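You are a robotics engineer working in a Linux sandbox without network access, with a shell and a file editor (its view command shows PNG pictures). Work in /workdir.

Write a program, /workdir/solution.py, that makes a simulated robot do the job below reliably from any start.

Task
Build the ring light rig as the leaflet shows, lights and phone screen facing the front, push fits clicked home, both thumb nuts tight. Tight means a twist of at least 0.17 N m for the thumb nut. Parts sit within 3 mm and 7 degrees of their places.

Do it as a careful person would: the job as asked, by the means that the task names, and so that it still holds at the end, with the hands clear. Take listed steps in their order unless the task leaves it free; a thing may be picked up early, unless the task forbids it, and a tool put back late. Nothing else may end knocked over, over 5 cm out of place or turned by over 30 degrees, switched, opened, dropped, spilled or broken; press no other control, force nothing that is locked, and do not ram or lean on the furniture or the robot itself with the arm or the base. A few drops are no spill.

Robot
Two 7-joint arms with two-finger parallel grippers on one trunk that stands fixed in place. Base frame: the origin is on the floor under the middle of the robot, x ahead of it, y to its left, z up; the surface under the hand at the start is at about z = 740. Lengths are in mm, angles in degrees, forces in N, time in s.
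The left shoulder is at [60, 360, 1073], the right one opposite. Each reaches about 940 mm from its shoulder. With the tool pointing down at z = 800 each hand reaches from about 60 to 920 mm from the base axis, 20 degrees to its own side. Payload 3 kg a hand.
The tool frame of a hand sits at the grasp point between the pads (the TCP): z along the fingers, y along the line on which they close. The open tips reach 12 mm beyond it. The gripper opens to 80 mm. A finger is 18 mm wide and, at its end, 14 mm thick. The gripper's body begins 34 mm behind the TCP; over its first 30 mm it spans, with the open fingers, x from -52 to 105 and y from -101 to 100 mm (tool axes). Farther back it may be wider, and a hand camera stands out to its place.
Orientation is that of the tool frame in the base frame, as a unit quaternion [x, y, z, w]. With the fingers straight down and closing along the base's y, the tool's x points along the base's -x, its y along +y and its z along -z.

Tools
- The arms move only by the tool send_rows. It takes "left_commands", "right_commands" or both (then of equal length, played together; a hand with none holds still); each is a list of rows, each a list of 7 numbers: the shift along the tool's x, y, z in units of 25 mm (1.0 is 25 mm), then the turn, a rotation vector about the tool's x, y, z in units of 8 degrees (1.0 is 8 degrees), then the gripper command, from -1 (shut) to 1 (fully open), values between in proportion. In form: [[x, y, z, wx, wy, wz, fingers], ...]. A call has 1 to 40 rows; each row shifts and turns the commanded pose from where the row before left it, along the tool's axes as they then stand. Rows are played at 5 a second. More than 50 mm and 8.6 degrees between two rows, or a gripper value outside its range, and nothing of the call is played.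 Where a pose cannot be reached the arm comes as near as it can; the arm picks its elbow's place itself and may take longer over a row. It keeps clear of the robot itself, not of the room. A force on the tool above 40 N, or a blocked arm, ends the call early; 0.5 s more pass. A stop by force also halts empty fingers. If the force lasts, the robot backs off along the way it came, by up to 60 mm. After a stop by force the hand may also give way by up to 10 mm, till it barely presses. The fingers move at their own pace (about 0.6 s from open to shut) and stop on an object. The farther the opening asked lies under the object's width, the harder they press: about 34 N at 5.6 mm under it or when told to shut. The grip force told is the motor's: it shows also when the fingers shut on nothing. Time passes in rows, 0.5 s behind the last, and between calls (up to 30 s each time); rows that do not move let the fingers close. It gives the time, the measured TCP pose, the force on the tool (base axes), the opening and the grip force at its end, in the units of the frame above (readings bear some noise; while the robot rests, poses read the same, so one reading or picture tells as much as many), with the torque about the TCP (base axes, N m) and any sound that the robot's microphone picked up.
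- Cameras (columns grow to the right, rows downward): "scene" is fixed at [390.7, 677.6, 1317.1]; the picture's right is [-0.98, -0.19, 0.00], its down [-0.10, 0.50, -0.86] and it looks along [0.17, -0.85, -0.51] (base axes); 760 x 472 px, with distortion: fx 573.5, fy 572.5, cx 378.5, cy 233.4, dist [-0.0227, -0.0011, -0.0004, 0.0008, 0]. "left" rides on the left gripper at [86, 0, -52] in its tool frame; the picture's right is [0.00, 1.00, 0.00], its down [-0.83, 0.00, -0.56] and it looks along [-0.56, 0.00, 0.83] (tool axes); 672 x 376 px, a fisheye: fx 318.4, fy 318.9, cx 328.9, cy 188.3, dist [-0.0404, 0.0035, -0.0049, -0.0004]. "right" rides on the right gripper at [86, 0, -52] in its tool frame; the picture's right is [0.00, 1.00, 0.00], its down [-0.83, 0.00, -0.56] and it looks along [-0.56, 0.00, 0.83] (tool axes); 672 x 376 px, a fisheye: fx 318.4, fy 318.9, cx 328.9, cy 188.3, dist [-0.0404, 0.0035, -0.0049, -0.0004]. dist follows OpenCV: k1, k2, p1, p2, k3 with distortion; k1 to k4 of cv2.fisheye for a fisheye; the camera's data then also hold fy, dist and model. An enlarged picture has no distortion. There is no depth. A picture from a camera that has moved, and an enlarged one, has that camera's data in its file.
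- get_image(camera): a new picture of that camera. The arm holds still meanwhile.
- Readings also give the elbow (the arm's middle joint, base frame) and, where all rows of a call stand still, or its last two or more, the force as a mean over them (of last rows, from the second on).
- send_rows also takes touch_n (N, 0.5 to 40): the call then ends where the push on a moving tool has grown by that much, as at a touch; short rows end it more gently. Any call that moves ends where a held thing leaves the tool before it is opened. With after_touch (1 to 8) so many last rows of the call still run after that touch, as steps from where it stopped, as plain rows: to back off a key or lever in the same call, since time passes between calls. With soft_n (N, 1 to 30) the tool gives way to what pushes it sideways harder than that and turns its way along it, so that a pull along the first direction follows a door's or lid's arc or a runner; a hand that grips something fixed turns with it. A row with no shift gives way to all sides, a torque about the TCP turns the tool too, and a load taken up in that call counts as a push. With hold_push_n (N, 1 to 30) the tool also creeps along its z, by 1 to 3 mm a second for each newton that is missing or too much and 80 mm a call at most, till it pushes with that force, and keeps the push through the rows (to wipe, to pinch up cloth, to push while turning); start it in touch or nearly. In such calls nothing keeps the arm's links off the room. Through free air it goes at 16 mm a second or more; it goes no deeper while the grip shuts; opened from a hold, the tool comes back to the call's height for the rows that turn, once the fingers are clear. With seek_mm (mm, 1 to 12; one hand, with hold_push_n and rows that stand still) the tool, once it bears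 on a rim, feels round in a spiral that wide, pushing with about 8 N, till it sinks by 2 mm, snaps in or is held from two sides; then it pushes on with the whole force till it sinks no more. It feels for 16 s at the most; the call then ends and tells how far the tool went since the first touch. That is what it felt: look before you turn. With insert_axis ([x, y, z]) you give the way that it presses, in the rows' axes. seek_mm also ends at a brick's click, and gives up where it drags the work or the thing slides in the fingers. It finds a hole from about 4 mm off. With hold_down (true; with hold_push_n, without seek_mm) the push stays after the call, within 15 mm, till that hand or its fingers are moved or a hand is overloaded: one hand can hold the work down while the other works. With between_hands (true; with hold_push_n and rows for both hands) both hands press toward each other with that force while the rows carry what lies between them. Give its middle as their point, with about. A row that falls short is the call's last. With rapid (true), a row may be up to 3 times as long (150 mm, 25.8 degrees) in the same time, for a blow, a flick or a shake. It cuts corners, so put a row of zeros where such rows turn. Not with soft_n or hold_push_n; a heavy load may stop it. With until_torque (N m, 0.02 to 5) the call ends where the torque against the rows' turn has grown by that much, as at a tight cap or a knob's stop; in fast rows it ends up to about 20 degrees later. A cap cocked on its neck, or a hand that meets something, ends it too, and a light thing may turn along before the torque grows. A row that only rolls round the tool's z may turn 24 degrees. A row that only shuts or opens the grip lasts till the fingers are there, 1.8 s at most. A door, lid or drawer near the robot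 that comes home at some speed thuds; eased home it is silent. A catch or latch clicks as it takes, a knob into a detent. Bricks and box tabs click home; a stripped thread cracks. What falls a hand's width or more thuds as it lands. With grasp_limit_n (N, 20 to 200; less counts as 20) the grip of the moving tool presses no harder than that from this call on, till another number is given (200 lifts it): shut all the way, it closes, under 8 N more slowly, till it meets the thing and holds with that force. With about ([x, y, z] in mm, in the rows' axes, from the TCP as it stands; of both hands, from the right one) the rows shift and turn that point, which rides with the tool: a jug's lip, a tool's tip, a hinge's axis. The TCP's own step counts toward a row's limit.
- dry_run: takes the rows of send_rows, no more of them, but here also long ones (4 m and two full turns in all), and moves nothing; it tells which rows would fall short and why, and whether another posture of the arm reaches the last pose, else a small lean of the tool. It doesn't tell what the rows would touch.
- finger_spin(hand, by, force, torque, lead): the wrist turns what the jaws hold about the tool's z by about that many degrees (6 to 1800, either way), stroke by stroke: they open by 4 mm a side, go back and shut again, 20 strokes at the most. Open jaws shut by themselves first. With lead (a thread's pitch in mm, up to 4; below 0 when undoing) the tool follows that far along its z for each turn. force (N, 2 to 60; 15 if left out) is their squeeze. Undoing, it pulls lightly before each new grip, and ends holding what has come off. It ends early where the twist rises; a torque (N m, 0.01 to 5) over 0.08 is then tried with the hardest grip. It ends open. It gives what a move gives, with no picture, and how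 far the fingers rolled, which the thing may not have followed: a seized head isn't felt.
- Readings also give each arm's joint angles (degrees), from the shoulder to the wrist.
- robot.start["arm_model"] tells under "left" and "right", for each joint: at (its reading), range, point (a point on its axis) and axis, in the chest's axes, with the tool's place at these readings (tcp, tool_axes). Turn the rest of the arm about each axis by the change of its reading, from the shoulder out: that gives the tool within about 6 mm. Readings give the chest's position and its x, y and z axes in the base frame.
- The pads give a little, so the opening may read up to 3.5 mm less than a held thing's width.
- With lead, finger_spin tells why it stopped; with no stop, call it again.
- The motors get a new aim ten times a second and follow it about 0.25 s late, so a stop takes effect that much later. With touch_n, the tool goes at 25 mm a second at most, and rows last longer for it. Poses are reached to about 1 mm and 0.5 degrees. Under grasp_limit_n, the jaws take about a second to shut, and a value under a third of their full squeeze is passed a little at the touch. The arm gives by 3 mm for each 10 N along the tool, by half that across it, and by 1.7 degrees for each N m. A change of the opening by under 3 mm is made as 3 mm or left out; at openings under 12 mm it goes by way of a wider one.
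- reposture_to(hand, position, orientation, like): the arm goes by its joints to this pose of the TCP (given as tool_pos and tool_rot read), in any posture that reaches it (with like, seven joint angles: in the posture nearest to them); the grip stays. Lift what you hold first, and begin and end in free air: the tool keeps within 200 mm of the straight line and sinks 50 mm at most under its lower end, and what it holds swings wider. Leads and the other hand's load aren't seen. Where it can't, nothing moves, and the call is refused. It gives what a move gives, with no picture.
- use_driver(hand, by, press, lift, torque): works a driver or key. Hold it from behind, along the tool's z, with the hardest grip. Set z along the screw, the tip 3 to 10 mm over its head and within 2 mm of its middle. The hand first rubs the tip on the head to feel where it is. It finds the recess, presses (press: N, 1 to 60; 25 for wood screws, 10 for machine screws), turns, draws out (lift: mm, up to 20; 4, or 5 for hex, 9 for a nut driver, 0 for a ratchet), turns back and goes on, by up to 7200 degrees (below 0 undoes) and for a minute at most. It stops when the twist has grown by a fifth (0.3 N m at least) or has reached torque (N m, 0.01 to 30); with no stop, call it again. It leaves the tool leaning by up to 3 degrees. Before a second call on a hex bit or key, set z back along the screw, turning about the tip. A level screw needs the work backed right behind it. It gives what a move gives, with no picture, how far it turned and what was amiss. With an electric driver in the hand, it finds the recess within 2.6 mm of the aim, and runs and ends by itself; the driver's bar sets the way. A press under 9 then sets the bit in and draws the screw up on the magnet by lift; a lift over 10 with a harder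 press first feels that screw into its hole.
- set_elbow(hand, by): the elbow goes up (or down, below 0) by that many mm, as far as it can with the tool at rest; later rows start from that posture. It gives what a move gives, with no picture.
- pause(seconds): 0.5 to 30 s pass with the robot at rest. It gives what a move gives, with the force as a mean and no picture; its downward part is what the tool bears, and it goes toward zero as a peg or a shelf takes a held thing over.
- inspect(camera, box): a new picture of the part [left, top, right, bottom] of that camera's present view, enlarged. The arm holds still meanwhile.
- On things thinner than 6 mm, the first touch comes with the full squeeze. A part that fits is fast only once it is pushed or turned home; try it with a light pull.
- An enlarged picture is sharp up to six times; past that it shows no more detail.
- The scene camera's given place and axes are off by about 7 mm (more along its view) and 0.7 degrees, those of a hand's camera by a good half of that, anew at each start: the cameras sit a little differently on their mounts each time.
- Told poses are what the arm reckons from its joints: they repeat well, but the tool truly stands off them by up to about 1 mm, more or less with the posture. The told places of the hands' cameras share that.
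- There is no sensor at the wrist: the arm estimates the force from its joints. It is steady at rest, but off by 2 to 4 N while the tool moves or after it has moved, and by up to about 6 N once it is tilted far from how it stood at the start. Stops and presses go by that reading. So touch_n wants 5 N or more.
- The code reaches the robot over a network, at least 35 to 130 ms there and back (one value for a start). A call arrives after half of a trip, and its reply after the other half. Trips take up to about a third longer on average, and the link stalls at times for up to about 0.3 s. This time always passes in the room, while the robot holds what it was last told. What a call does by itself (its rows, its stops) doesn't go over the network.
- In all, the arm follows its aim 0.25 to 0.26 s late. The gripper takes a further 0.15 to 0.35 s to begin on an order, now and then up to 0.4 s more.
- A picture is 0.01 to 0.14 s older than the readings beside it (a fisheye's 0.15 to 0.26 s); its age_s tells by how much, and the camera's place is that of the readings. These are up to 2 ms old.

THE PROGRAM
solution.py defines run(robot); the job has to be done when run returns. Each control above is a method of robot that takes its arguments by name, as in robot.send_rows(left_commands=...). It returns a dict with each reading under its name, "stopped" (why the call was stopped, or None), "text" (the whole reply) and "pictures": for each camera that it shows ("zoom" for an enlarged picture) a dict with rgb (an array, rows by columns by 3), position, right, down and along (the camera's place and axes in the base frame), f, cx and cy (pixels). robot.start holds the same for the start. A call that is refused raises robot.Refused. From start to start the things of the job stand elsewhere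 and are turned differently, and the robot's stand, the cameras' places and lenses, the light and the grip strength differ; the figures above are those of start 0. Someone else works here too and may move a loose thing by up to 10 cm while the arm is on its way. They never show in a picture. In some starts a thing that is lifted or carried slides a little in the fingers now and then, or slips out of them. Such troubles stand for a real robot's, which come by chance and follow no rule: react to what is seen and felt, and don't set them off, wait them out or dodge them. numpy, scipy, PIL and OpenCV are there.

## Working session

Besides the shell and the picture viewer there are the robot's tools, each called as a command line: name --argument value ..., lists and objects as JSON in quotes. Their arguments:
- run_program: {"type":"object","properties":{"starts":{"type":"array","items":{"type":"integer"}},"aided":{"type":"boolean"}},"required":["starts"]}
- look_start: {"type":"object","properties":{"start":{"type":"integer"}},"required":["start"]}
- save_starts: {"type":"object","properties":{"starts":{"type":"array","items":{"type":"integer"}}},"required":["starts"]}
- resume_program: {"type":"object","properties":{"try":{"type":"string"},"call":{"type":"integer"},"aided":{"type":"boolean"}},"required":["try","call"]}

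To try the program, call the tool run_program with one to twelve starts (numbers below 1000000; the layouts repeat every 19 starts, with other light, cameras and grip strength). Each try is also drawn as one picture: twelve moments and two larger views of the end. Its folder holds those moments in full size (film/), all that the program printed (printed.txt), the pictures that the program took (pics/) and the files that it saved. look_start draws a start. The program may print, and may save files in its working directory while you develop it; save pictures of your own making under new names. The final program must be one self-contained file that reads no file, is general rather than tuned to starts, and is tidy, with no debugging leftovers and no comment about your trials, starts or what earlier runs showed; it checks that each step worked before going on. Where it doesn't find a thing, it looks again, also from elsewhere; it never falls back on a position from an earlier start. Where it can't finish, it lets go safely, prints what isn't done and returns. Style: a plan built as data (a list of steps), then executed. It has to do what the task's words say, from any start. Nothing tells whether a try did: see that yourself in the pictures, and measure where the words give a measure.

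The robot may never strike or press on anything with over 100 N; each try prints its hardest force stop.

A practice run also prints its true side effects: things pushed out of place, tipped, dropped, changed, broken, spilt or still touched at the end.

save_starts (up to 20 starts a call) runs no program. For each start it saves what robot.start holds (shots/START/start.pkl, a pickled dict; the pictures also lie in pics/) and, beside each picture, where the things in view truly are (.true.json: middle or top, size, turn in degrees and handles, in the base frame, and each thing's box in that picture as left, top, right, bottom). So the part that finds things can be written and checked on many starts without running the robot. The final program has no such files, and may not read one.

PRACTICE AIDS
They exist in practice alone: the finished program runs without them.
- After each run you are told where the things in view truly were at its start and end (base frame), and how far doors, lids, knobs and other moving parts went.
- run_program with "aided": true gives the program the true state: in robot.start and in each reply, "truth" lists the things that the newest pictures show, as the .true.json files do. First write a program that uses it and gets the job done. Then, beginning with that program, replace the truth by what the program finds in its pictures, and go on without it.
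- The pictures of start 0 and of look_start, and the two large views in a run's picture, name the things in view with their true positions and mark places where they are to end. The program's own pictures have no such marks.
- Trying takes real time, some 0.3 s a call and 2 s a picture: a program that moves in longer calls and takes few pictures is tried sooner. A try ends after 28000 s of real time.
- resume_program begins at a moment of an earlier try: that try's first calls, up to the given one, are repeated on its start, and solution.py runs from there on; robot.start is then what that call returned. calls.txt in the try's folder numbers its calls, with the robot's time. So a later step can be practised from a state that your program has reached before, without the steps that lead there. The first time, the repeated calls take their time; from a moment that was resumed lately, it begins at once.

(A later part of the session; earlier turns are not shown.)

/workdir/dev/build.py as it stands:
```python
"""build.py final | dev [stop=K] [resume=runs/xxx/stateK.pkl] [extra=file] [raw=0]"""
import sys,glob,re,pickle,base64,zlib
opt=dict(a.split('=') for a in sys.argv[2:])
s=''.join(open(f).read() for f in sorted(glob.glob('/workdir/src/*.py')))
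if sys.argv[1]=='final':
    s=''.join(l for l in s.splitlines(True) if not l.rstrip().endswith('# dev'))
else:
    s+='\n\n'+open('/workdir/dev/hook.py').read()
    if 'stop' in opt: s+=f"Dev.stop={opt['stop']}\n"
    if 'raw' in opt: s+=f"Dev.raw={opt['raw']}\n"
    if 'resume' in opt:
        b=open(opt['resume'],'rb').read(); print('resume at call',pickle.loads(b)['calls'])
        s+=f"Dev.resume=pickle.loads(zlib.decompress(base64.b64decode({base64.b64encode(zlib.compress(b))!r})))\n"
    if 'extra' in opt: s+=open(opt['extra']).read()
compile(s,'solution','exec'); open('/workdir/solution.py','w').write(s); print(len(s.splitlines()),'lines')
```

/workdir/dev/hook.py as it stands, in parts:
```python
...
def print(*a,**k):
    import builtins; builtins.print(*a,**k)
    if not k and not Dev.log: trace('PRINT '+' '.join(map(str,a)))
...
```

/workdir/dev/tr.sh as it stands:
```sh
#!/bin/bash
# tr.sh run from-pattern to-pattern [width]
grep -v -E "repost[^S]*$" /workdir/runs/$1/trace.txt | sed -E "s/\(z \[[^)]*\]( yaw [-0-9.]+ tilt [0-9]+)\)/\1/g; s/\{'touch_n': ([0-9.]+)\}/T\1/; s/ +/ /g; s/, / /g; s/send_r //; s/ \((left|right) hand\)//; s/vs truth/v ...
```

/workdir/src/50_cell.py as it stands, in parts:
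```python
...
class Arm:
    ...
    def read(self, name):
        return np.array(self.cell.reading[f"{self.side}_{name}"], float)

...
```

```bash
cd /workdir && dev/tr.sh 025_start0 "step 5" "zzzz" 170 | grep -v -E "^(clock|left_|right_)" | sed -n 4,60p; grep -E "^\[(117|118|160|161) " runs/025_start0/trace.txt | cut -c1-60
```

```text
[173] #17 locate: fill light [468.1 70.2 766. ] vs [-0.9 1.2 0. ] yaw -107.0 tilt 0
[174] r 4 T8.0 -> [462.6 55.0 775.6] F[0.5 -0.2 0.4] M[0.0 -0.06 0.03] w42.0/0
[175] r 1 -> [462.6 54.9 775.7] F[0.4 0.0 0.2] M[-0.04 -0.08 0.08] w26.0/34
[176] r 5 -> [463.2 54.0 815.8] F[0.6 -0.2 -1.0] M[0.11 0.1 0.15] w26.0/34
[184] #18 fit [0.56 0.53] [0.56 0.63]: fill light [476.1 147.2 937.1] vs [-0.9 -0.8 0.1] yaw -105.0 tilt 1; cross bar [481.5 255.8 866.3] vs [-0.5 -0.2 0.3] yaw -105.0 ti
[184] fill light off [ 4.3 -0.7 45. 0.2 3.6 0.1]
[185] r 3 T8.0 -> [475.4 137.9 929.6] F[-0.5 0.5 -0.8] M[0.09 -0.2 -0.02] w26.0/34
[187] r 1 T8.0 -> [475.0 137.6 929.0] F[-0.2 0.7 -1.1] M[-0.07 -0.09 -0.07] w26.0/34
[192] #19 fit [0.56 0.53] [0.56 0.65]: fill light [478.1 151.6 918.8] vs [-0.9 -0.4 -0.2] yaw -105.0 tilt 4; cross bar [481.5 255.8 866.4] vs [-0.5 -0.2 0.4] yaw -105.0 t
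[192] fill light off [ 0.3 0.1 24.7 -0.3 -0.3 -0.3]
[193] r 1 T8.0 -> [475.1 138.2 925.7] F[-0.3 0.8 -1.0] M[-0.13 -0.07 0.07] w26.0/34
[195] r 1 T8.0 -> [476.6 137.2 925.2] F[-0.4 0.9 -0.6] M[-0.2 -0.15 0.08] w26.0/34
[197] r 1 T8.0 -> [476.4 136.0 926.4] F[-0.6 0.7 -0.6] M[-0.08 -0.23 0.19] w26.0/34
[199] r 25 T8.0 -> [475.6 134.6 898.0] F[-0.1 3.1 -0.9] M[0.26 -0.25 0.15] w26.0/34 STOP row 24: touch
[199] lowered [ 0. -0.7 -6. 0.3 0.5 0.4]
[199] pushed [ 0. -0.7 -6. 0.3 0.5 0.4]
[200] r 1 -> [476.0 133.5 897.9] F[-0.9 0.3 -1.3] M[0.08 -0.07 0.13] w37.9/0
[201] r 5 -> [472.3 122.0 956.0] F[0.7 0.0 -0.7] M[0.03 0.02 0.04] w37.9/0
[206] #20 fit [0.57 0.48] [0.59 0.62]: fill light [474.6 147.2 884.5] vs [-0.4 0.2 -0.5] yaw -104.0 tilt 9; cross bar [481.3 254.6 865.9] vs [-0.7 -0.4 -0.1] yaw -105.0 t
[206] fill light sits [0.2 0.8 2.6 8.7 0.2 1.3]
[206] PRINT fill light: the fill light sits askew
[206] route left 1.1 grasp [50. 0. 36.] [ 0. 0. -1.] w26
[210] l 1 -> [457.8 129.9 962.6] F[-0.1 0.1 -1.3] M[-0.03 0.08 0.02] w42.7/0
[212] #21 locate: fill light [474.4 146. 884.5] vs [-0.6 -1. -0.5] yaw -104.0 tilt 9
[213] l 4 T8.0 -> [468.6 130.1 893.6] F[-1.2 -2.7 -0.2] M[0.23 -0.14 0.14] w42.7/0
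[214] l 1 -> [468.5 130.0 893.7] F[-1.2 -2.6 -0.1] M[0.23 -0.12 0.1] w26.0/34
[215] l 5 -> [468.4 129.9 933.5] F[0.4 -1.8 -1.2] M[0.12 -0.01 -0.02] w26.0/34
[222] #22 fit [0.63 0.56] [0.64 0.57]: fill light [477.4 150.7 936.7] vs [-0.6 -0.3 -0.3] yaw -105.0 tilt 0; cross bar [481.3 256.1 865.7] vs [-0.7 0.1 -0.3] yaw -105.0 t
[222] fill light off [ 1.3 0.2 44.7 -0.6 2.7 -0. ]
[223] l 3 T8.0 -> [473.4 135.5 930.1] F[-0.6 -2.2 -1.1] M[0.33 -0.17 0.1] w26.0/34
[228] #23 fit [0.6 0.55] [0.62 0.61]: fill light [477.4 151.9 918.8] vs [-0.6 -0.1 -0.2] yaw -105.0 tilt 3; cross bar [481.3 255.8 865.8] vs [-0.7 -0.2 -0.2] yaw -105.0 t
[228] fill light off [ 0.2 -0.2 25. -0.1 0.1 0. ]
[229] l 1 T8.0 -> [473.5 135.7 926.5] F[-0.1 -3.0 -0.6] M[0.38 -0.08 0.05] w26.0/33
[231] l 1 T8.0 -> [475.0 133.6 925.9] F[-1.3 -2.0 -0.4] M[0.29 -0.18 -0.03] w26.0/34
[233] l 24 T8.0 -> [474.2 130.8 894.1] F[-2.8 -4.3 6.0] M[0.66 0.09 0.02] w26.0/34
[233] lowered [ 1.3 -0.4 -10.9 -0.3 0.4 0. ]
[233] pushed [ 1.3 -0.4 -10.9 -0.3 0.4 0. ]
[234] l 1 -> [474.1 130.7 894.0] F[-1.0 -0.2 -2.3] M[0.03 -0.06 -0.01] w37.9/0
[235] l 5 -> [474.8 135.1 950.3] F[-0.9 -1.9 -1.9] M[0.22 -0.14 -0.1] w37.9/0
[240] #24 fit [0.52 0.51] [0.53 0.59]: fill light [478. 147.8 883.1] vs [-1. -0.2 0.1] yaw -105.0 tilt 3; cross bar [481. 254.9 865.8] vs [-1. -0.1 -0.2] yaw -105.0 tilt 
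[240] fill light sits [-0.6 0.9 0. 0.2 0.1 0.1]
[117 t238]   l send_r 35 {'touch_n': 8.0} -> [513.9, 274.5, 
[117 t238] on the rim [ 0.5 -0.5 32.5 -0.2  0.3 -0.2]
[118 t246]   l send_r 1 {'hold_push_n': 8.0, 'seek_mm': 3, '
[118 t246] clock: 245.7
[118 t246] lowered [-1.3 -2.3 -0.1 -0.1 -0.2 -1.1]
[118 t246] pushed [-1.3 -2.3 -0.1 -0.1 -0.2 -1.1]
[160 t299]   l send_r 25 {'touch_n': 8.0} -> [540.3, 369.8, 
[160 t299] on the rim [-0.8 -0.4 15.8  0.1 -0.5  0. ]
[161 t309]   l send_r 1 {'hold_push_n': 8.0, 'seek_mm': 3, '
[161 t309] clock: 309.1
[161 t309] lowered [-1.7 -3.8 -2.5  0.5 -2.4  0.3]
[161 t309] pushed [-1.7 -3.8 -2.5  0.5 -2.4  0.3]
```

```bash
cd /workdir && sed -i '/trace(cell.reading\[.text.\]\[:300\])/d' src/70_skills.py && python3 dev/build.py dev stop=1
```

```text
2303 lines
```

run_program --starts '[4,6,7,8,9,10,11,12,13,14,15,16]' --aided true

```text
start 4: the program ran to its end; ended at 129 s after 45 calls; force stops 0; side effects: none; picture: runs/026_start4/film.png
truly, at the start (base frame, mm): weighted base middle [790.0, -125.0, 761.0], turned -53.0 degrees; cross bar middle [862.0, 161.0, 756.0], turned 66.0 degrees; microphone holder middle [686.0, 77.0, 756.0], turned -5.0 degrees; fill light middle [646.0, 215.0, 766.0], turned -107.0 degrees; pink phone middle [892.0, -324.0, 823.0], turned -77.0 degrees; square column middle [726.0, -287.0, 802.0], turned -80.0 degrees; thumb nut middle [577.0, -108.0, 748.0], turned -80.0 degrees; thumb nut middle [627.0, -257.0, 748.0], turned 15.0 degrees; microphone middle [568.0, 155.0, 751.0], turned 36.0 degrees; foam windshield middle [582.0, 48.0, 758.0], turned -155.0 degrees; ring light middle [837.0, -510.0, 752.0], turned -80.0 degrees; phone cradle middle [563.0, -478.0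, 753.0], turned -108.0 degrees
truly, at the end (base frame, mm): weighted base middle [714.0, -64.0, 761.0], turned -120.0 degrees; cross bar middle [862.0, 161.0, 756.0], turned 66.0 degrees; microphone holder middle [686.0, 77.0, 756.0], turned -5.0 degrees; fill light middle [646.0, 215.0, 766.0], turned -107.0 degrees; pink phone middle [892.0, -324.0, 823.0], turned -77.0 degrees; square column middle [726.0, -287.0, 802.0], turned -80.0 degrees; thumb nut middle [577.0, -108.0, 748.0], turned -80.0 degrees; thumb nut middle [627.0, -257.0, 748.0], turned 15.0 degrees; microphone middle [568.0, 155.0, 751.0], turned 36.0 degrees; foam windshield middle [582.0, 48.0, 758.0], turned -155.0 degrees; ring light middle [837.0, -510.0, 752.0], turned -80.0 degrees; phone cradle middle [563.0, -478.0, 753.0], turned -108.0 degrees; phone rest middle [892.0, -324.0, 755.0], turned -77.0 degrees; leaflet middle [1087.0, -94.0, 873.0], turned -85.0 degrees

start 6: the program ran to its end; ended at 147 s after 51 calls; force stops 0; side effects: none; picture: runs/026_start6/film.png
truly, at the start (base frame, mm): weighted base middle [511.0, -158.0, 761.0], turned 79.0 degrees; cross bar middle [690.0, 64.0, 756.0], turned 89.0 degrees; microphone holder middle [463.0, 141.0, 756.0], turned 7.0 degrees; fill light middle [363.0, 167.0, 766.0], turned -99.0 degrees; pink phone middle [592.0, -354.0, 823.0], turned -95.0 degrees; square column middle [492.0, -310.0, 802.0], turned -69.0 degrees; thumb nut middle [346.0, -192.0, 748.0], turned 120.0 degrees; thumb nut middle [346.0, -266.0, 748.0], turned 35.0 degrees; microphone middle [361.0, -59.0, 751.0], turned -145.0 degrees; foam windshield middle [556.0, 23.0, 758.0], turned 168.0 degrees; ring light middle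 [567.0, -500.0, 752.0], turned -90.0 degrees; phone cradle middle [396.0, -432.0, 753.0], turned 122.0 degrees; phone rest middle [592.0, -354.0, 755.0], turned -95.0 degrees
truly, at the end (base frame, mm): weighted base middle [531.0, -175.0, 761.0], turned -120.0 degrees; cross bar middle [690.0, 64.0, 756.0], turned 89.0 degrees; microphone holder middle [463.0, 141.0, 756.0], turned 7.0 degrees; fill light middle [363.0, 167.0, 766.0], turned -99.0 degrees; pink phone middle [592.0, -354.0, 823.0], turned -95.0 degrees; square column middle [492.0, -310.0, 802.0], turned -69.0 degrees; thumb nut middle [346.0, -192.0, 748.0], turned 120.0 degrees; thumb nut middle [346.0, -266.0, 748.0], turned 35.0 degrees; microphone middle [361.0, -59.0, 751.0], turned -145.0 degrees; foam windshield middle [556.0, 23.0, 758.0], turned 168.0 degrees; ring light middle [567.0, -500.0, 752.0], turned -90.0 degrees; phone cradle middle [396.0, -432.0, 753.0], turned 122.0 degrees; phone rest middle [592.0, -354.0, 755.0], turned -95.0 degrees; leaflet middle [896.0, -152.0, 873.0], turned -90.0 degrees

start 7: the program ran to its end; ended at 140 s after 48 calls; force stops 0; side effects: none; picture: runs/026_start7/film.png
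truly, at the start (base frame, mm): weighted base middle [675.0, -222.0, 761.0], turned -12.0 degrees; cross bar middle [739.0, 40.0, 756.0], turned -99.0 degrees; microphone holder middle [575.0, 59.0, 756.0], turned -6.0 degrees; fill light middle [413.0, 58.0, 766.0], turned -88.0 degrees; pink phone middle [662.0, -425.0, 823.0], turned -127.0 degrees; square column middle [481.0, -305.0, 802.0], turned -107.0 degrees; thumb nut middle [426.0, -212.0, 748.0], turned -75.0 degrees; thumb nut middle [435.0, -377.0, 748.0], turned 138.0 degrees; microphone middle [506.0, -135.0, 751.0], turned 171.0 degrees; foam windshield middle [479.0, -30.0, 758.0], turned 32.0 degrees; ring light middle [627.0, -604.0, 752.0], turned -106.0 degrees; phone cradle middle [382.0, -465.0, 753.0], turned 82.0 degrees; phone rest middle [662.0, -425.0, 755.0], turned -127.0 degrees; leaflet middle [924.0, -233.0, 873.0], turned -90.0 degrees
truly, at the end (base frame, mm): weighted base middle [641.0, -76.0, 761.0], turned -90.0 degrees; cross bar middle [739.0, 40.0, 756.0], turned -99.0 degrees; microphone holder middle [575.0, 59.0, 756.0], turned -6.0 degrees; fill light middle [413.0, 58.0, 766.0], turned -88.0 degrees; pink phone middle [662.0, -425.0, 823.0], turned -127.0 degrees; square column middle [481.0, -305.0, 802.0], turned -107.0 degrees; thumb nut middle [426.0, -212.0, 748.0], turned -75.0 degrees; thumb nut middle [435.0, -377.0, 748.0], turned 138.0 degrees; microphone middle [506.0, -135.0, 751.0], turned 171.0 degrees; foam windshield middle [479.0, -30.0, 758.0], turned 32.0 degrees; ring light middle [627.0, -604.0, 752.0], turned -106.0 degrees; phone cradle middle [382.0, -465.0, 753.0], turned 82.0 degrees; leaflet middle [924.0, -233.0, 873.0], turned -90.0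 degrees; phone rest middle [662.0, -425.0, 755.0], turned -127.0 degrees

start 8: the program ran to its end; ended at 145 s after 50 calls; force stops 0; side effects: none; picture: runs/026_start8/film.png
truly, at the start (base frame, mm): weighted base middle [736.0, -107.0, 761.0], turned 4.0 degrees; cross bar middle [740.0, 171.0, 756.0], turned -91.0 degrees; microphone holder middle [564.0, -215.0, 756.0], turned -110.0 degrees; fill light middle [479.0, 213.0, 766.0], turned -49.0 degrees; pink phone middle [698.0, -334.0, 823.0], turned -112.0 degrees; square column middle [444.0, -226.0, 802.0], turned -52.0 degrees; thumb nut middle [524.0, -113.0, 748.0], turned -35.0 degrees; thumb nut middle [460.0, -107.0, 748.0], turned -73.0 degrees; microphone middle [527.0, 120.0, 751.0], turned -43.0 degrees; foam windshield middle [522.0, -8.0, 758.0], turned 142.0 degrees; ring light middle [696.0, -502.0, 752.0], turned -95.0 degrees; phone cradle middle [522.0, -315.0, 753.0], turned 172.0 degrees; phone rest middle [698.0, -334.0, 755.0], turned -112.0 degrees
truly, at the end (base frame, mm): weighted base middle [720.0, -103.0, 761.0], turned -76.0 degrees; cross bar middle [740.0, 171.0, 756.0], turned -91.0 degrees; microphone holder middle [564.0, -215.0, 756.0], turned -110.0 degrees; fill light middle [479.0, 213.0, 766.0], turned -49.0 degrees; pink phone middle [698.0, -334.0, 823.0], turned -112.0 degrees; square column middle [444.0, -226.0, 802.0], turned -52.0 degrees; thumb nut middle [524.0, -113.0, 748.0], turned -35.0 degrees; thumb nut middle [460.0, -107.0, 748.0], turned -73.0 degrees; microphone middle [527.0, 120.0, 751.0], turned -43.0 degrees; foam windshield middle [522.0, -8.0, 758.0], turned 142.0 degrees; ring light middle [696.0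, -502.0, 752.0], turned -95.0 degrees; phone cradle middle [522.0, -315.0, 753.0], turned 172.0 degrees; phone rest middle [698.0, -334.0, 755.0], turned -112.0 degrees; leaflet middle [987.0, -191.0, 873.0], turned -90.0 degrees

start 9: the program ran to its end; ended at 133 s after 46 calls; force stops 0; side effects: none; picture: runs/026_start9/film.png
truly, at the start (base frame, mm): weighted base middle [721.0, -195.0, 761.0], turned 142.0 degrees; cross bar middle [863.0, 164.0, 756.0], turned 127.0 degrees; microphone holder middle [492.0, 65.0, 756.0], turned 173.0 degrees; fill light middle [515.0, 178.0, 766.0], turned -92.0 degrees; pink phone middle [741.0, -390.0, 823.0], turned -87.0 degrees; square column middle [485.0, -366.0, 802.0], turned -118.0 degrees; thumb nut middle [517.0, -179.0, 748.0], turned -55.0 degrees; thumb nut middle [554.0, -239.0, 748.0], turned -24.0 degrees; microphone middle [661.0, -23.0, 751.0], turned -119.0 degrees; foam windshield middle [574.0, 224.0, 758.0], turned 115.0 degrees; ring light middle [659.0, -554.0, 752.0], turned -95.0 degrees; phone cradle middle [632.0, -400.0, 753.0], turned 105.0 degrees; phone rest middle [741.0, -390.0, 755.0], turned -87.0 degrees
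truly, at the end (base frame, mm): weighted base middle [660.0, -194.0, 761.0], turned -60.0 degrees; cross bar middle [863.0, 164.0, 756.0], turned 127.0 degrees; microphone holder middle [492.0, 65.0, 756.0], turned 173.0 degrees; fill light middle [515.0, 178.0, 766.0], turned -92.0 degrees; pink phone middle [741.0, -390.0, 823.0], turned -87.0 degrees; square column middle [485.0, -366.0, 802.0], turned -118.0 degrees; thumb nut middle [517.0, -179.0, 748.0], turned -55.0 degrees; thumb nut middle [554.0, -239.0, 748.0], turned -24.0 degrees; microphone middle [661.0, -23.0, 751.0], turned -119.0 degrees; foam windshield middle [574.0, 224.0, 758.0], turned 115.0 degrees; ring light middle [659.0, -554.0, 752.0], turned -95.0 degrees; phone cradle middle [632.0, -400.0, 753.0], turned 105.0 degrees; phone rest middle [741.0, -390.0, 755.0], turned -87.0 degrees; leaflet middle [973.0, -212.0, 873.0], turned -97.0 degrees

start 10: the program ran to its end; ended at 133 s after 48 calls; force stops 0; side effects: none; picture: runs/026_start10/film.png
truly, at the start (base frame, mm): weighted base middle [677.0, -278.0, 761.0], turned -90.0 degrees; cross bar middle [799.0, 16.0, 756.0], turned -81.0 degrees; microphone holder middle [620.0, -94.0, 756.0], turned 50.0 degrees; fill light middle [534.0, 22.0, 766.0], turned -65.0 degrees; pink phone middle [717.0, -441.0, 823.0], turned -82.0 degrees; square column middle [535.0, -501.0, 802.0], turned -105.0 degrees; thumb nut middle [560.0, -278.0, 748.0], turned 145.0 degrees; thumb nut middle [509.0, -351.0, 748.0], turned -68.0 degrees; microphone middle [827.0, -316.0, 751.0], turned 87.0 degrees; foam windshield middle [584.0, 131.0, 758.0], turned -138.0 degrees; ring light middle [653.0, -662.0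, 752.0], turned -71.0 degrees; phone cradle middle [625.0, -439.0, 753.0], turned 99.0 degrees; phone rest middle [717.0, -441.0, 755.0], turned -82.0 degrees
truly, at the end (base frame, mm): weighted base middle [695.0, 129.0, 761.0], turned -90.0 degrees; cross bar middle [799.0, 16.0, 756.0], turned -81.0 degrees; microphone holder middle [620.0, -94.0, 756.0], turned 50.0 degrees; fill light middle [534.0, 22.0, 766.0], turned -65.0 degrees; pink phone middle [717.0, -441.0, 823.0], turned -82.0 degrees; square column middle [535.0, -501.0, 802.0], turned -105.0 degrees; thumb nut middle [560.0, -278.0, 748.0], turned 145.0 degrees; thumb nut middle [509.0, -351.0, 748.0], turned -68.0 degrees; microphone middle [827.0, -316.0, 751.0], turned 87.0 degrees; foam windshield middle [584.0, 131.0, 758.0], turned -138.0 degrees; ring light middle [653.0, -662.0, 752.0], turned -71.0 degrees; phone cradle middle [625.0, -439.0, 753.0], turned 99.0 degrees

start 11: the program ran to its end; ended at 139 s after 48 calls; force stops 0; side effects: none; picture: runs/026_start11/film.png
truly, at the start (base frame, mm): weighted base middle [819.0, -212.0, 761.0], turned 114.0 degrees; cross bar middle [722.0, 3.0, 756.0], turned -178.0 degrees; microphone holder middle [652.0, -240.0, 756.0], turned -17.0 degrees; fill light middle [501.0, 36.0, 766.0], turned 64.0 degrees; pink phone middle [800.0, -438.0, 823.0], turned -80.0 degrees; square column middle [487.0, -337.0, 802.0], turned -98.0 degrees; thumb nut middle [524.0, -135.0, 748.0], turned -36.0 degrees; thumb nut middle [498.0, -225.0, 748.0], turned 169.0 degrees; microphone middle [640.0, -135.0, 751.0], turned -116.0 degrees; foam windshield middle [509.0, -77.0, 758.0], turned -165.0 degrees;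 ring light middle [723.0, -611.0, 752.0], turned -83.0 degrees; phone cradle middle [631.0, -446.0, 753.0], turned 141.0 degrees
truly, at the end (base frame, mm): weighted base middle [784.0, -173.0, 761.0], turned -60.0 degrees; cross bar middle [722.0, 3.0, 756.0], turned -178.0 degrees; microphone holder middle [652.0, -240.0, 756.0], turned -17.0 degrees; fill light middle [501.0, 36.0, 766.0], turned 64.0 degrees; pink phone middle [800.0, -438.0, 823.0], turned -80.0 degrees; square column middle [487.0, -337.0, 802.0], turned -98.0 degrees; thumb nut middle [524.0, -135.0, 748.0], turned -36.0 degrees; thumb nut middle [498.0, -225.0, 748.0], turned 169.0 degrees; microphone middle [640.0, -135.0, 751.0], turned -116.0 degrees; foam windshield middle [509.0, -77.0, 758.0], turned -165.0 degrees; ring light middle [723.0, -611.0, 752.0], turned -83.0 degrees; phone cradle middle [631.0, -446.0, 753.0], turned 141.0 degrees; leaflet middle [1045.0, -207.0, 873.0], turned -90.0 degrees; phone rest middle [800.0, -438.0, 755.0], turned -80.0 degrees

start 12: the program ran to its end; ended at 141 s after 49 calls; force stops 0; side effects: none; picture: runs/026_start12/film.png
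truly, at the start (base frame, mm): weighted base middle [516.0, -74.0, 761.0], turned -9.0 degrees; cross bar middle [630.0, 204.0, 756.0], turned 83.0 degrees; microphone holder middle [546.0, -215.0, 756.0], turned -1.0 degrees; fill light middle [338.0, 144.0, 766.0], turned -90.0 degrees; pink phone middle [662.0, -272.0, 823.0], turned -53.0 degrees; square column middle [428.0, -262.0, 802.0], turned -63.0 degrees; thumb nut middle [383.0, -18.0, 748.0], turned 11.0 degrees; thumb nut middle [366.0, -229.0, 748.0], turned 27.0 degrees; microphone middle [492.0, 82.0, 751.0], turned -20.0 degrees; foam windshield middle [520.0, 230.0, 758.0], turned -62.0 degrees; ring light middle [582.0, -489.0, 752.0], turned -90.0 degrees; phone cradle middle [431.0, -340.0, 753.0], turned 30.0 degrees; phone rest middle [662.0, -272.0, 755.0], turned -53.0 degrees; leaflet middle [854.0, -83.0, 873.0], turned -89.0 degrees
truly, at the end (base frame, mm): weighted base middle [496.0, -65.0, 761.0], turned -120.0 degrees; cross bar middle [630.0, 204.0, 756.0], turned 83.0 degrees; microphone holder middle [546.0, -215.0, 756.0], turned -1.0 degrees; fill light middle [338.0, 144.0, 766.0], turned -90.0 degrees; pink phone middle [662.0, -272.0, 823.0], turned -53.0 degrees; square column middle [428.0, -262.0, 802.0], turned -63.0 degrees; thumb nut middle [383.0, -18.0, 748.0], turned 11.0 degrees; thumb nut middle [366.0, -229.0, 748.0], turned 27.0 degrees; microphone middle [492.0, 82.0, 751.0], turned -20.0 degrees; foam windshield middle [520.0, 230.0, 758.0], turned -62.0 degrees; ring light middle [582.0, -489.0, 752.0], turned -90.0 degrees; phone cradle middle [431.0, -340.0, 753.0], turned 30.0 degrees; phone rest middle [662.0, -272.0, 755.0], turned -53.0 degrees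; leaflet middle [854.0, -83.0, 873.0], turned -89.0 degrees

start 13: the program ran to its end; ended at 79 s after 32 calls; force stops 0; side effects: none; picture: runs/026_start13/film.png
truly, at the start (base frame, mm): weighted base middle [679.0, -259.0, 761.0], turned -104.0 degrees; cross bar middle [721.0, 33.0, 756.0], turned -89.0 degrees; microphone holder middle [502.0, -326.0, 756.0], turned 19.0 degrees; fill light middle [467.0, 86.0, 766.0], turned 56.0 degrees; pink phone middle [689.0, -446.0, 823.0], turned -57.0 degrees; square column middle [495.0, -425.0, 802.0], turned -65.0 degrees; thumb nut middle [498.0, -230.0, 748.0], turned -23.0 degrees; thumb nut middle [499.0, -174.0, 748.0], turned 20.0 degrees; microphone middle [502.0, -38.0, 751.0], turned 79.0 degrees; foam windshield middle [611.0, -91.0, 758.0], turned 167.0 degrees; ring light middle [667.0, -602.0, 752.0], turned -93.0 degrees; phone cradle middle [490.0, -583.0, 753.0], turned -50.0 degrees; phone rest middle [689.0, -446.0, 755.0], turned -57.0 degrees
truly, at the end (base frame, mm): weighted base middle [679.0, -259.0, 761.0], turned -104.0 degrees; cross bar middle [721.0, 33.0, 756.0], turned -89.0 degrees; microphone holder middle [502.0, -326.0, 756.0], turned 19.0 degrees; fill light middle [467.0, 86.0, 766.0], turned 56.0 degrees; pink phone middle [689.0, -446.0, 823.0], turned -57.0 degrees; square column middle [495.0, -425.0, 802.0], turned -65.0 degrees; thumb nut middle [498.0, -230.0, 748.0], turned -23.0 degrees; thumb nut middle [499.0, -174.0, 748.0], turned 20.0 degrees; microphone middle [502.0, -38.0, 751.0], turned 79.0 degrees; foam windshield middle [611.0, -91.0, 758.0], turned 167.0 degrees; ring light middle [667.0, -602.0, 752.0],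 turned -93.0 degrees; phone cradle middle [490.0, -583.0, 753.0], turned -50.0 degrees; phone rest middle [689.0, -446.0, 755.0], turned -57.0 degrees; leaflet middle [950.0, -169.0, 873.0], turned -91.0 degrees

start 14: the program ran to its end; ended at 144 s after 50 calls; force stops 0; side effects: none; picture: runs/026_start14/film.png
truly, at the start (base frame, mm): weighted base middle [554.0, -403.0, 761.0], turned -91.0 degrees; cross bar middle [672.0, -41.0, 756.0], turned 81.0 degrees; microphone holder middle [455.0, -48.0, 756.0], turned 61.0 degrees; fill light middle [466.0, 52.0, 766.0], turned -153.0 degrees; pink phone middle [755.0, -318.0, 823.0], turned -117.0 degrees; square column middle [445.0, -467.0, 802.0], turned -115.0 degrees; thumb nut middle [405.0, -202.0, 748.0], turned 34.0 degrees; thumb nut middle [415.0, -295.0, 748.0], turned 59.0 degrees; microphone middle [366.0, -11.0, 751.0], turned -129.0 degrees; foam windshield middle [522.0, -215.0, 758.0], turned 171.0 degrees; ring light middle [690.0, -596.0, 752.0], turned -88.0 degrees; phone cradle middle [436.0, -572.0, 753.0], turned -98.0 degrees
truly, at the end (base frame, mm): weighted base middle [576.0, 185.0, 761.0], turned -120.0 degrees; cross bar middle [672.0, -41.0, 756.0], turned 81.0 degrees; microphone holder middle [455.0, -48.0, 756.0], turned 61.0 degrees; fill light middle [466.0, 52.0, 766.0], turned -153.0 degrees; pink phone middle [755.0, -318.0, 823.0], turned -117.0 degrees; square column middle [445.0, -467.0, 802.0], turned -115.0 degrees; thumb nut middle [405.0, -202.0, 748.0], turned 34.0 degrees; thumb nut middle [415.0, -295.0, 748.0], turned 59.0 degrees; microphone middle [366.0, -11.0, 751.0], turned -129.0 degrees; foam windshield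 middle [522.0, -215.0, 758.0], turned 171.0 degrees; ring light middle [690.0, -596.0, 752.0], turned -88.0 degrees; phone cradle middle [436.0, -572.0, 753.0], turned -98.0 degrees

start 15: the program ran to its end; ended at 138 s after 48 calls; force stops 0; side effects: none; picture: runs/026_start15/film.png
truly, at the start (base frame, mm): weighted base middle [817.0, -116.0, 761.0], turned 97.0 degrees; cross bar middle [845.0, 158.0, 756.0], turned -95.0 degrees; microphone holder middle [625.0, -34.0, 756.0], turned -104.0 degrees; fill light middle [550.0, 66.0, 766.0], turned 76.0 degrees; pink phone middle [792.0, -337.0, 823.0], turned -66.0 degrees; square column middle [703.0, -369.0, 802.0], turned -92.0 degrees; thumb nut middle [565.0, -24.0, 748.0], turned 162.0 degrees; thumb nut middle [623.0, -271.0, 748.0], turned -145.0 degrees; microphone middle [653.0, -138.0, 751.0], turned 53.0 degrees; foam windshield middle [619.0, 171.0, 758.0], turned 42.0 degrees; ring light middle [795.0, -499.0, 752.0], turned -97.0 degrees; phone cradle middle [571.0, -359.0, 753.0], turned -109.0 degrees; phone rest middle [792.0, -337.0, 755.0], turned -66.0 degrees
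truly, at the end (base frame, mm): weighted base middle [741.0, -5.0, 761.0], turned -105.0 degrees; cross bar middle [845.0, 158.0, 756.0], turned -95.0 degrees; microphone holder middle [625.0, -34.0, 756.0], turned -104.0 degrees; fill light middle [550.0, 66.0, 766.0], turned 76.0 degrees; pink phone middle [792.0, -337.0, 823.0], turned -66.0 degrees; square column middle [703.0, -369.0, 802.0], turned -92.0 degrees; thumb nut middle [565.0, -24.0, 748.0], turned 162.0 degrees; thumb nut middle [623.0, -271.0, 748.0], turned -145.0 degrees; microphone middle [653.0, -138.0, 751.0], turned 53.0 degrees; foam windshield middle [619.0, 171.0, 758.0], turned 42.0 degrees; ring light middle [795.0, -499.0, 752.0], turned -97.0 degrees; phone cradle middle [571.0, -359.0, 753.0], turned -109.0 degrees; leaflet middle [1049.0, -118.0, 873.0], turned -81.0 degrees; phone rest middle [792.0, -337.0, 755.0], turned -66.0 degrees

start 16: the program ran to its end; ended at 81 s after 33 calls; force stops 0; side effects: none; picture: runs/026_start16/film.png
truly, at the start (base frame, mm): weighted base middle [754.0, -78.0, 761.0], turned -84.0 degrees; cross bar middle [872.0, 196.0, 756.0], turned -106.0 degrees; microphone holder middle [720.0, 196.0, 756.0], turned -171.0 degrees; fill light middle [554.0, 107.0, 766.0], turned -87.0 degrees; pink phone middle [710.0, -310.0, 823.0], turned -91.0 degrees; square column middle [493.0, -178.0, 802.0], turned -120.0 degrees; thumb nut middle [640.0, -57.0, 748.0], turned -29.0 degrees; thumb nut middle [557.0, -114.0, 748.0], turned -130.0 degrees; microphone middle [561.0, -20.0, 751.0], turned 156.0 degrees; foam windshield middle [626.0, 130.0, 758.0], turned 168.0 degrees; ring light middle [755.0, -501.0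, 752.0], turned -72.0 degrees; phone cradle middle [598.0, -242.0, 753.0], turned 173.0 degrees; phone rest middle [710.0, -310.0, 755.0], turned -91.0 degrees
truly, at the end (base frame, mm): weighted base middle [754.0, -78.0, 761.0], turned -84.0 degrees; cross bar middle [872.0, 196.0, 756.0], turned -106.0 degrees; microphone holder middle [720.0, 196.0, 756.0], turned -171.0 degrees; fill light middle [554.0, 107.0, 766.0], turned -87.0 degrees; pink phone middle [710.0, -310.0, 823.0], turned -91.0 degrees; square column middle [493.0, -178.0, 802.0], turned -120.0 degrees; thumb nut middle [640.0, -57.0, 748.0], turned -29.0 degrees; thumb nut middle [557.0, -114.0, 748.0], turned -130.0 degrees; microphone middle [561.0, -20.0, 751.0], turned 156.0 degrees; foam windshield middle [626.0, 130.0, 758.0], turned 168.0 degrees; ring light middle [755.0, -501.0, 752.0], turned -72.0 degrees; phone cradle middle [598.0, -242.0, 753.0], turned 173.0 degrees; leaflet middle [1008.0, -202.0, 873.0], turned -98.0 degrees; phone rest middle [710.0, -310.0, 755.0], turned -91.0 degrees
```

```bash
cd /workdir && for n in 4 6 7 8 9 10 11 12 13 14 15 16; do cp runs/026_start$n/state1.pkl states/$n.pkl; echo "== $n $(grep -E '=====' runs/026_start$n/trace.txt | sed -E 's/.*cpu ([0-9]+).*/\1/' | tr '\n' ' ') $(grep PRINT runs/026_start$n/trace.txt | cut -c1-100)"; grep -A1 "survey" runs/026_start$n/trace.txt | tail -1 | python3 -c "
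import sys,re,numpy as np
s=sys.stdin.read(); print('   worst', max((round(float(np.linalg.norm([float(x) for x in m[1].split()])),1),m[0]) for m in re.findall(r'([a-z ]+) \[([-0-9. ]+)\] ',s) if 'leaf' not in m[0] and 'phone res' not in m[0]))
"; done; grep "base at" runs/026_start{10,14,11}/trace.txt | cut -d' ' -f3- | tr -s ' ' | tr '\n' ';'
```

```text
== 4 1 27  
   worst (1.4, ' microphon')
== 6 1 30  
   worst (2.2, ' ring ligh')
== 7 1 28  
   worst (1.6, ' foam wind')
== 8 1 29  
   worst (1.7, ' ring ligh')
== 9 1 27  
   worst (3.0, ' foam wind')
== 10 1 28  
   worst (1.7, ' fill ligh')
== 11 1 28  
   worst (2.4, ' ring ligh')
== 12 1 29  
   worst (2.4, ' second th')
== 13 1 28  
   worst (2.9, ' fill ligh')
== 14 1 28  
   worst (2.8, ' fill ligh')
== 15 1 26  
   worst (2.1, ' second th')
== 16 1 27  
   worst (1.9, ' column')
base at [ 677. -278. -90.]: 199.1;base at [ 695. -200. -120.]: 194.6;base at [ 710. -215. -90.]: 1011.7;base at [ 680. -230. -60.]: 1010.1;base at [ 740. -185. -60.]: 1011.5;base at [ 710. -260. -105.]: 1013.5;base at [ 725. -170. -105.]: 1010.9;base at [ 770. -215. -120.]: 1013.1;base at [ 680. 70. -105.]: 229.0;base at [950. 40. -75.]: 351.1;base at [695. 130. -90.]: 63.7;base at [950. 85. -90.]: 175.9;base at [ 980. 55. -105.]: 174.4;base at [965. 85. -60.]: 176.9;base at [ 554. -403. -91.]: 59.0;base at [ 605. -310. -120.]: 48.1;base at [ 575. -355. -75.]: 1021.6;base at [ 590. -355. -105.]: 52.0;base at [ 545. -370. -120.]: 66.0;base at [ 545. -385. -60.]: 1024.7;base at [ 620. -325. -90.]: 53.4;base at [ 620. -370. -60.]: 58.1;base at [ 515. -340. -90.]: 1020.4;base at [ 605. -415. -75.]: 53.8;base at [ 590. -430. -120.]: 53.9;base at [ 575. 185. -120.]: 46.5;base at [ 800. 80. -105.]: 1019.8;base at [560. 200. -60.]: 53.3;base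 at [ 821. -213. 114.]: 1414.3;base at [ 785. -175. -60.]: 48.4;base at [ 800. -160. -90.]: 50.9;base at [ 800. -220. -75.]: 58.4;base at [ 815. -205. -105.]: 1011.7;base at [ 785. -160. -120.]: 171.4;base at [ 830. -250. -90.]: 1011.5;base at [ 815. -250. -120.]: 1014.2;base at [ 845. -160. -75.]: 1011.5;base at [620. 155. -60.]: 53.8;base at [ 635. 155. -120.]: 53.1;base at [665. 170. -75.]: 49.3;base at [710. 170. -90.]: 49.2;base at [ 665. 185. -105.]: 51.2;
```

```bash
cd /workdir && export OMP_NUM_THREADS=1 OPENBLAS_NUM_THREADS=1; (python3 dev/mock.py 4 6 7 8 9 10 > /tmp/m1.txt 2>&1 &  python3 dev/mock.py 11 12 13 14 15 16 > /tmp/m2.txt 2>&1; wait); cat /tmp/m1.txt /tmp/m2.txt | sed -E 's/at \[[^]]*\]: //g' | cut -c1-420
```

```text
Still running in the background as job /tmp/bash_jobs.1000/cbbcd543de62 (pid 8131).
```

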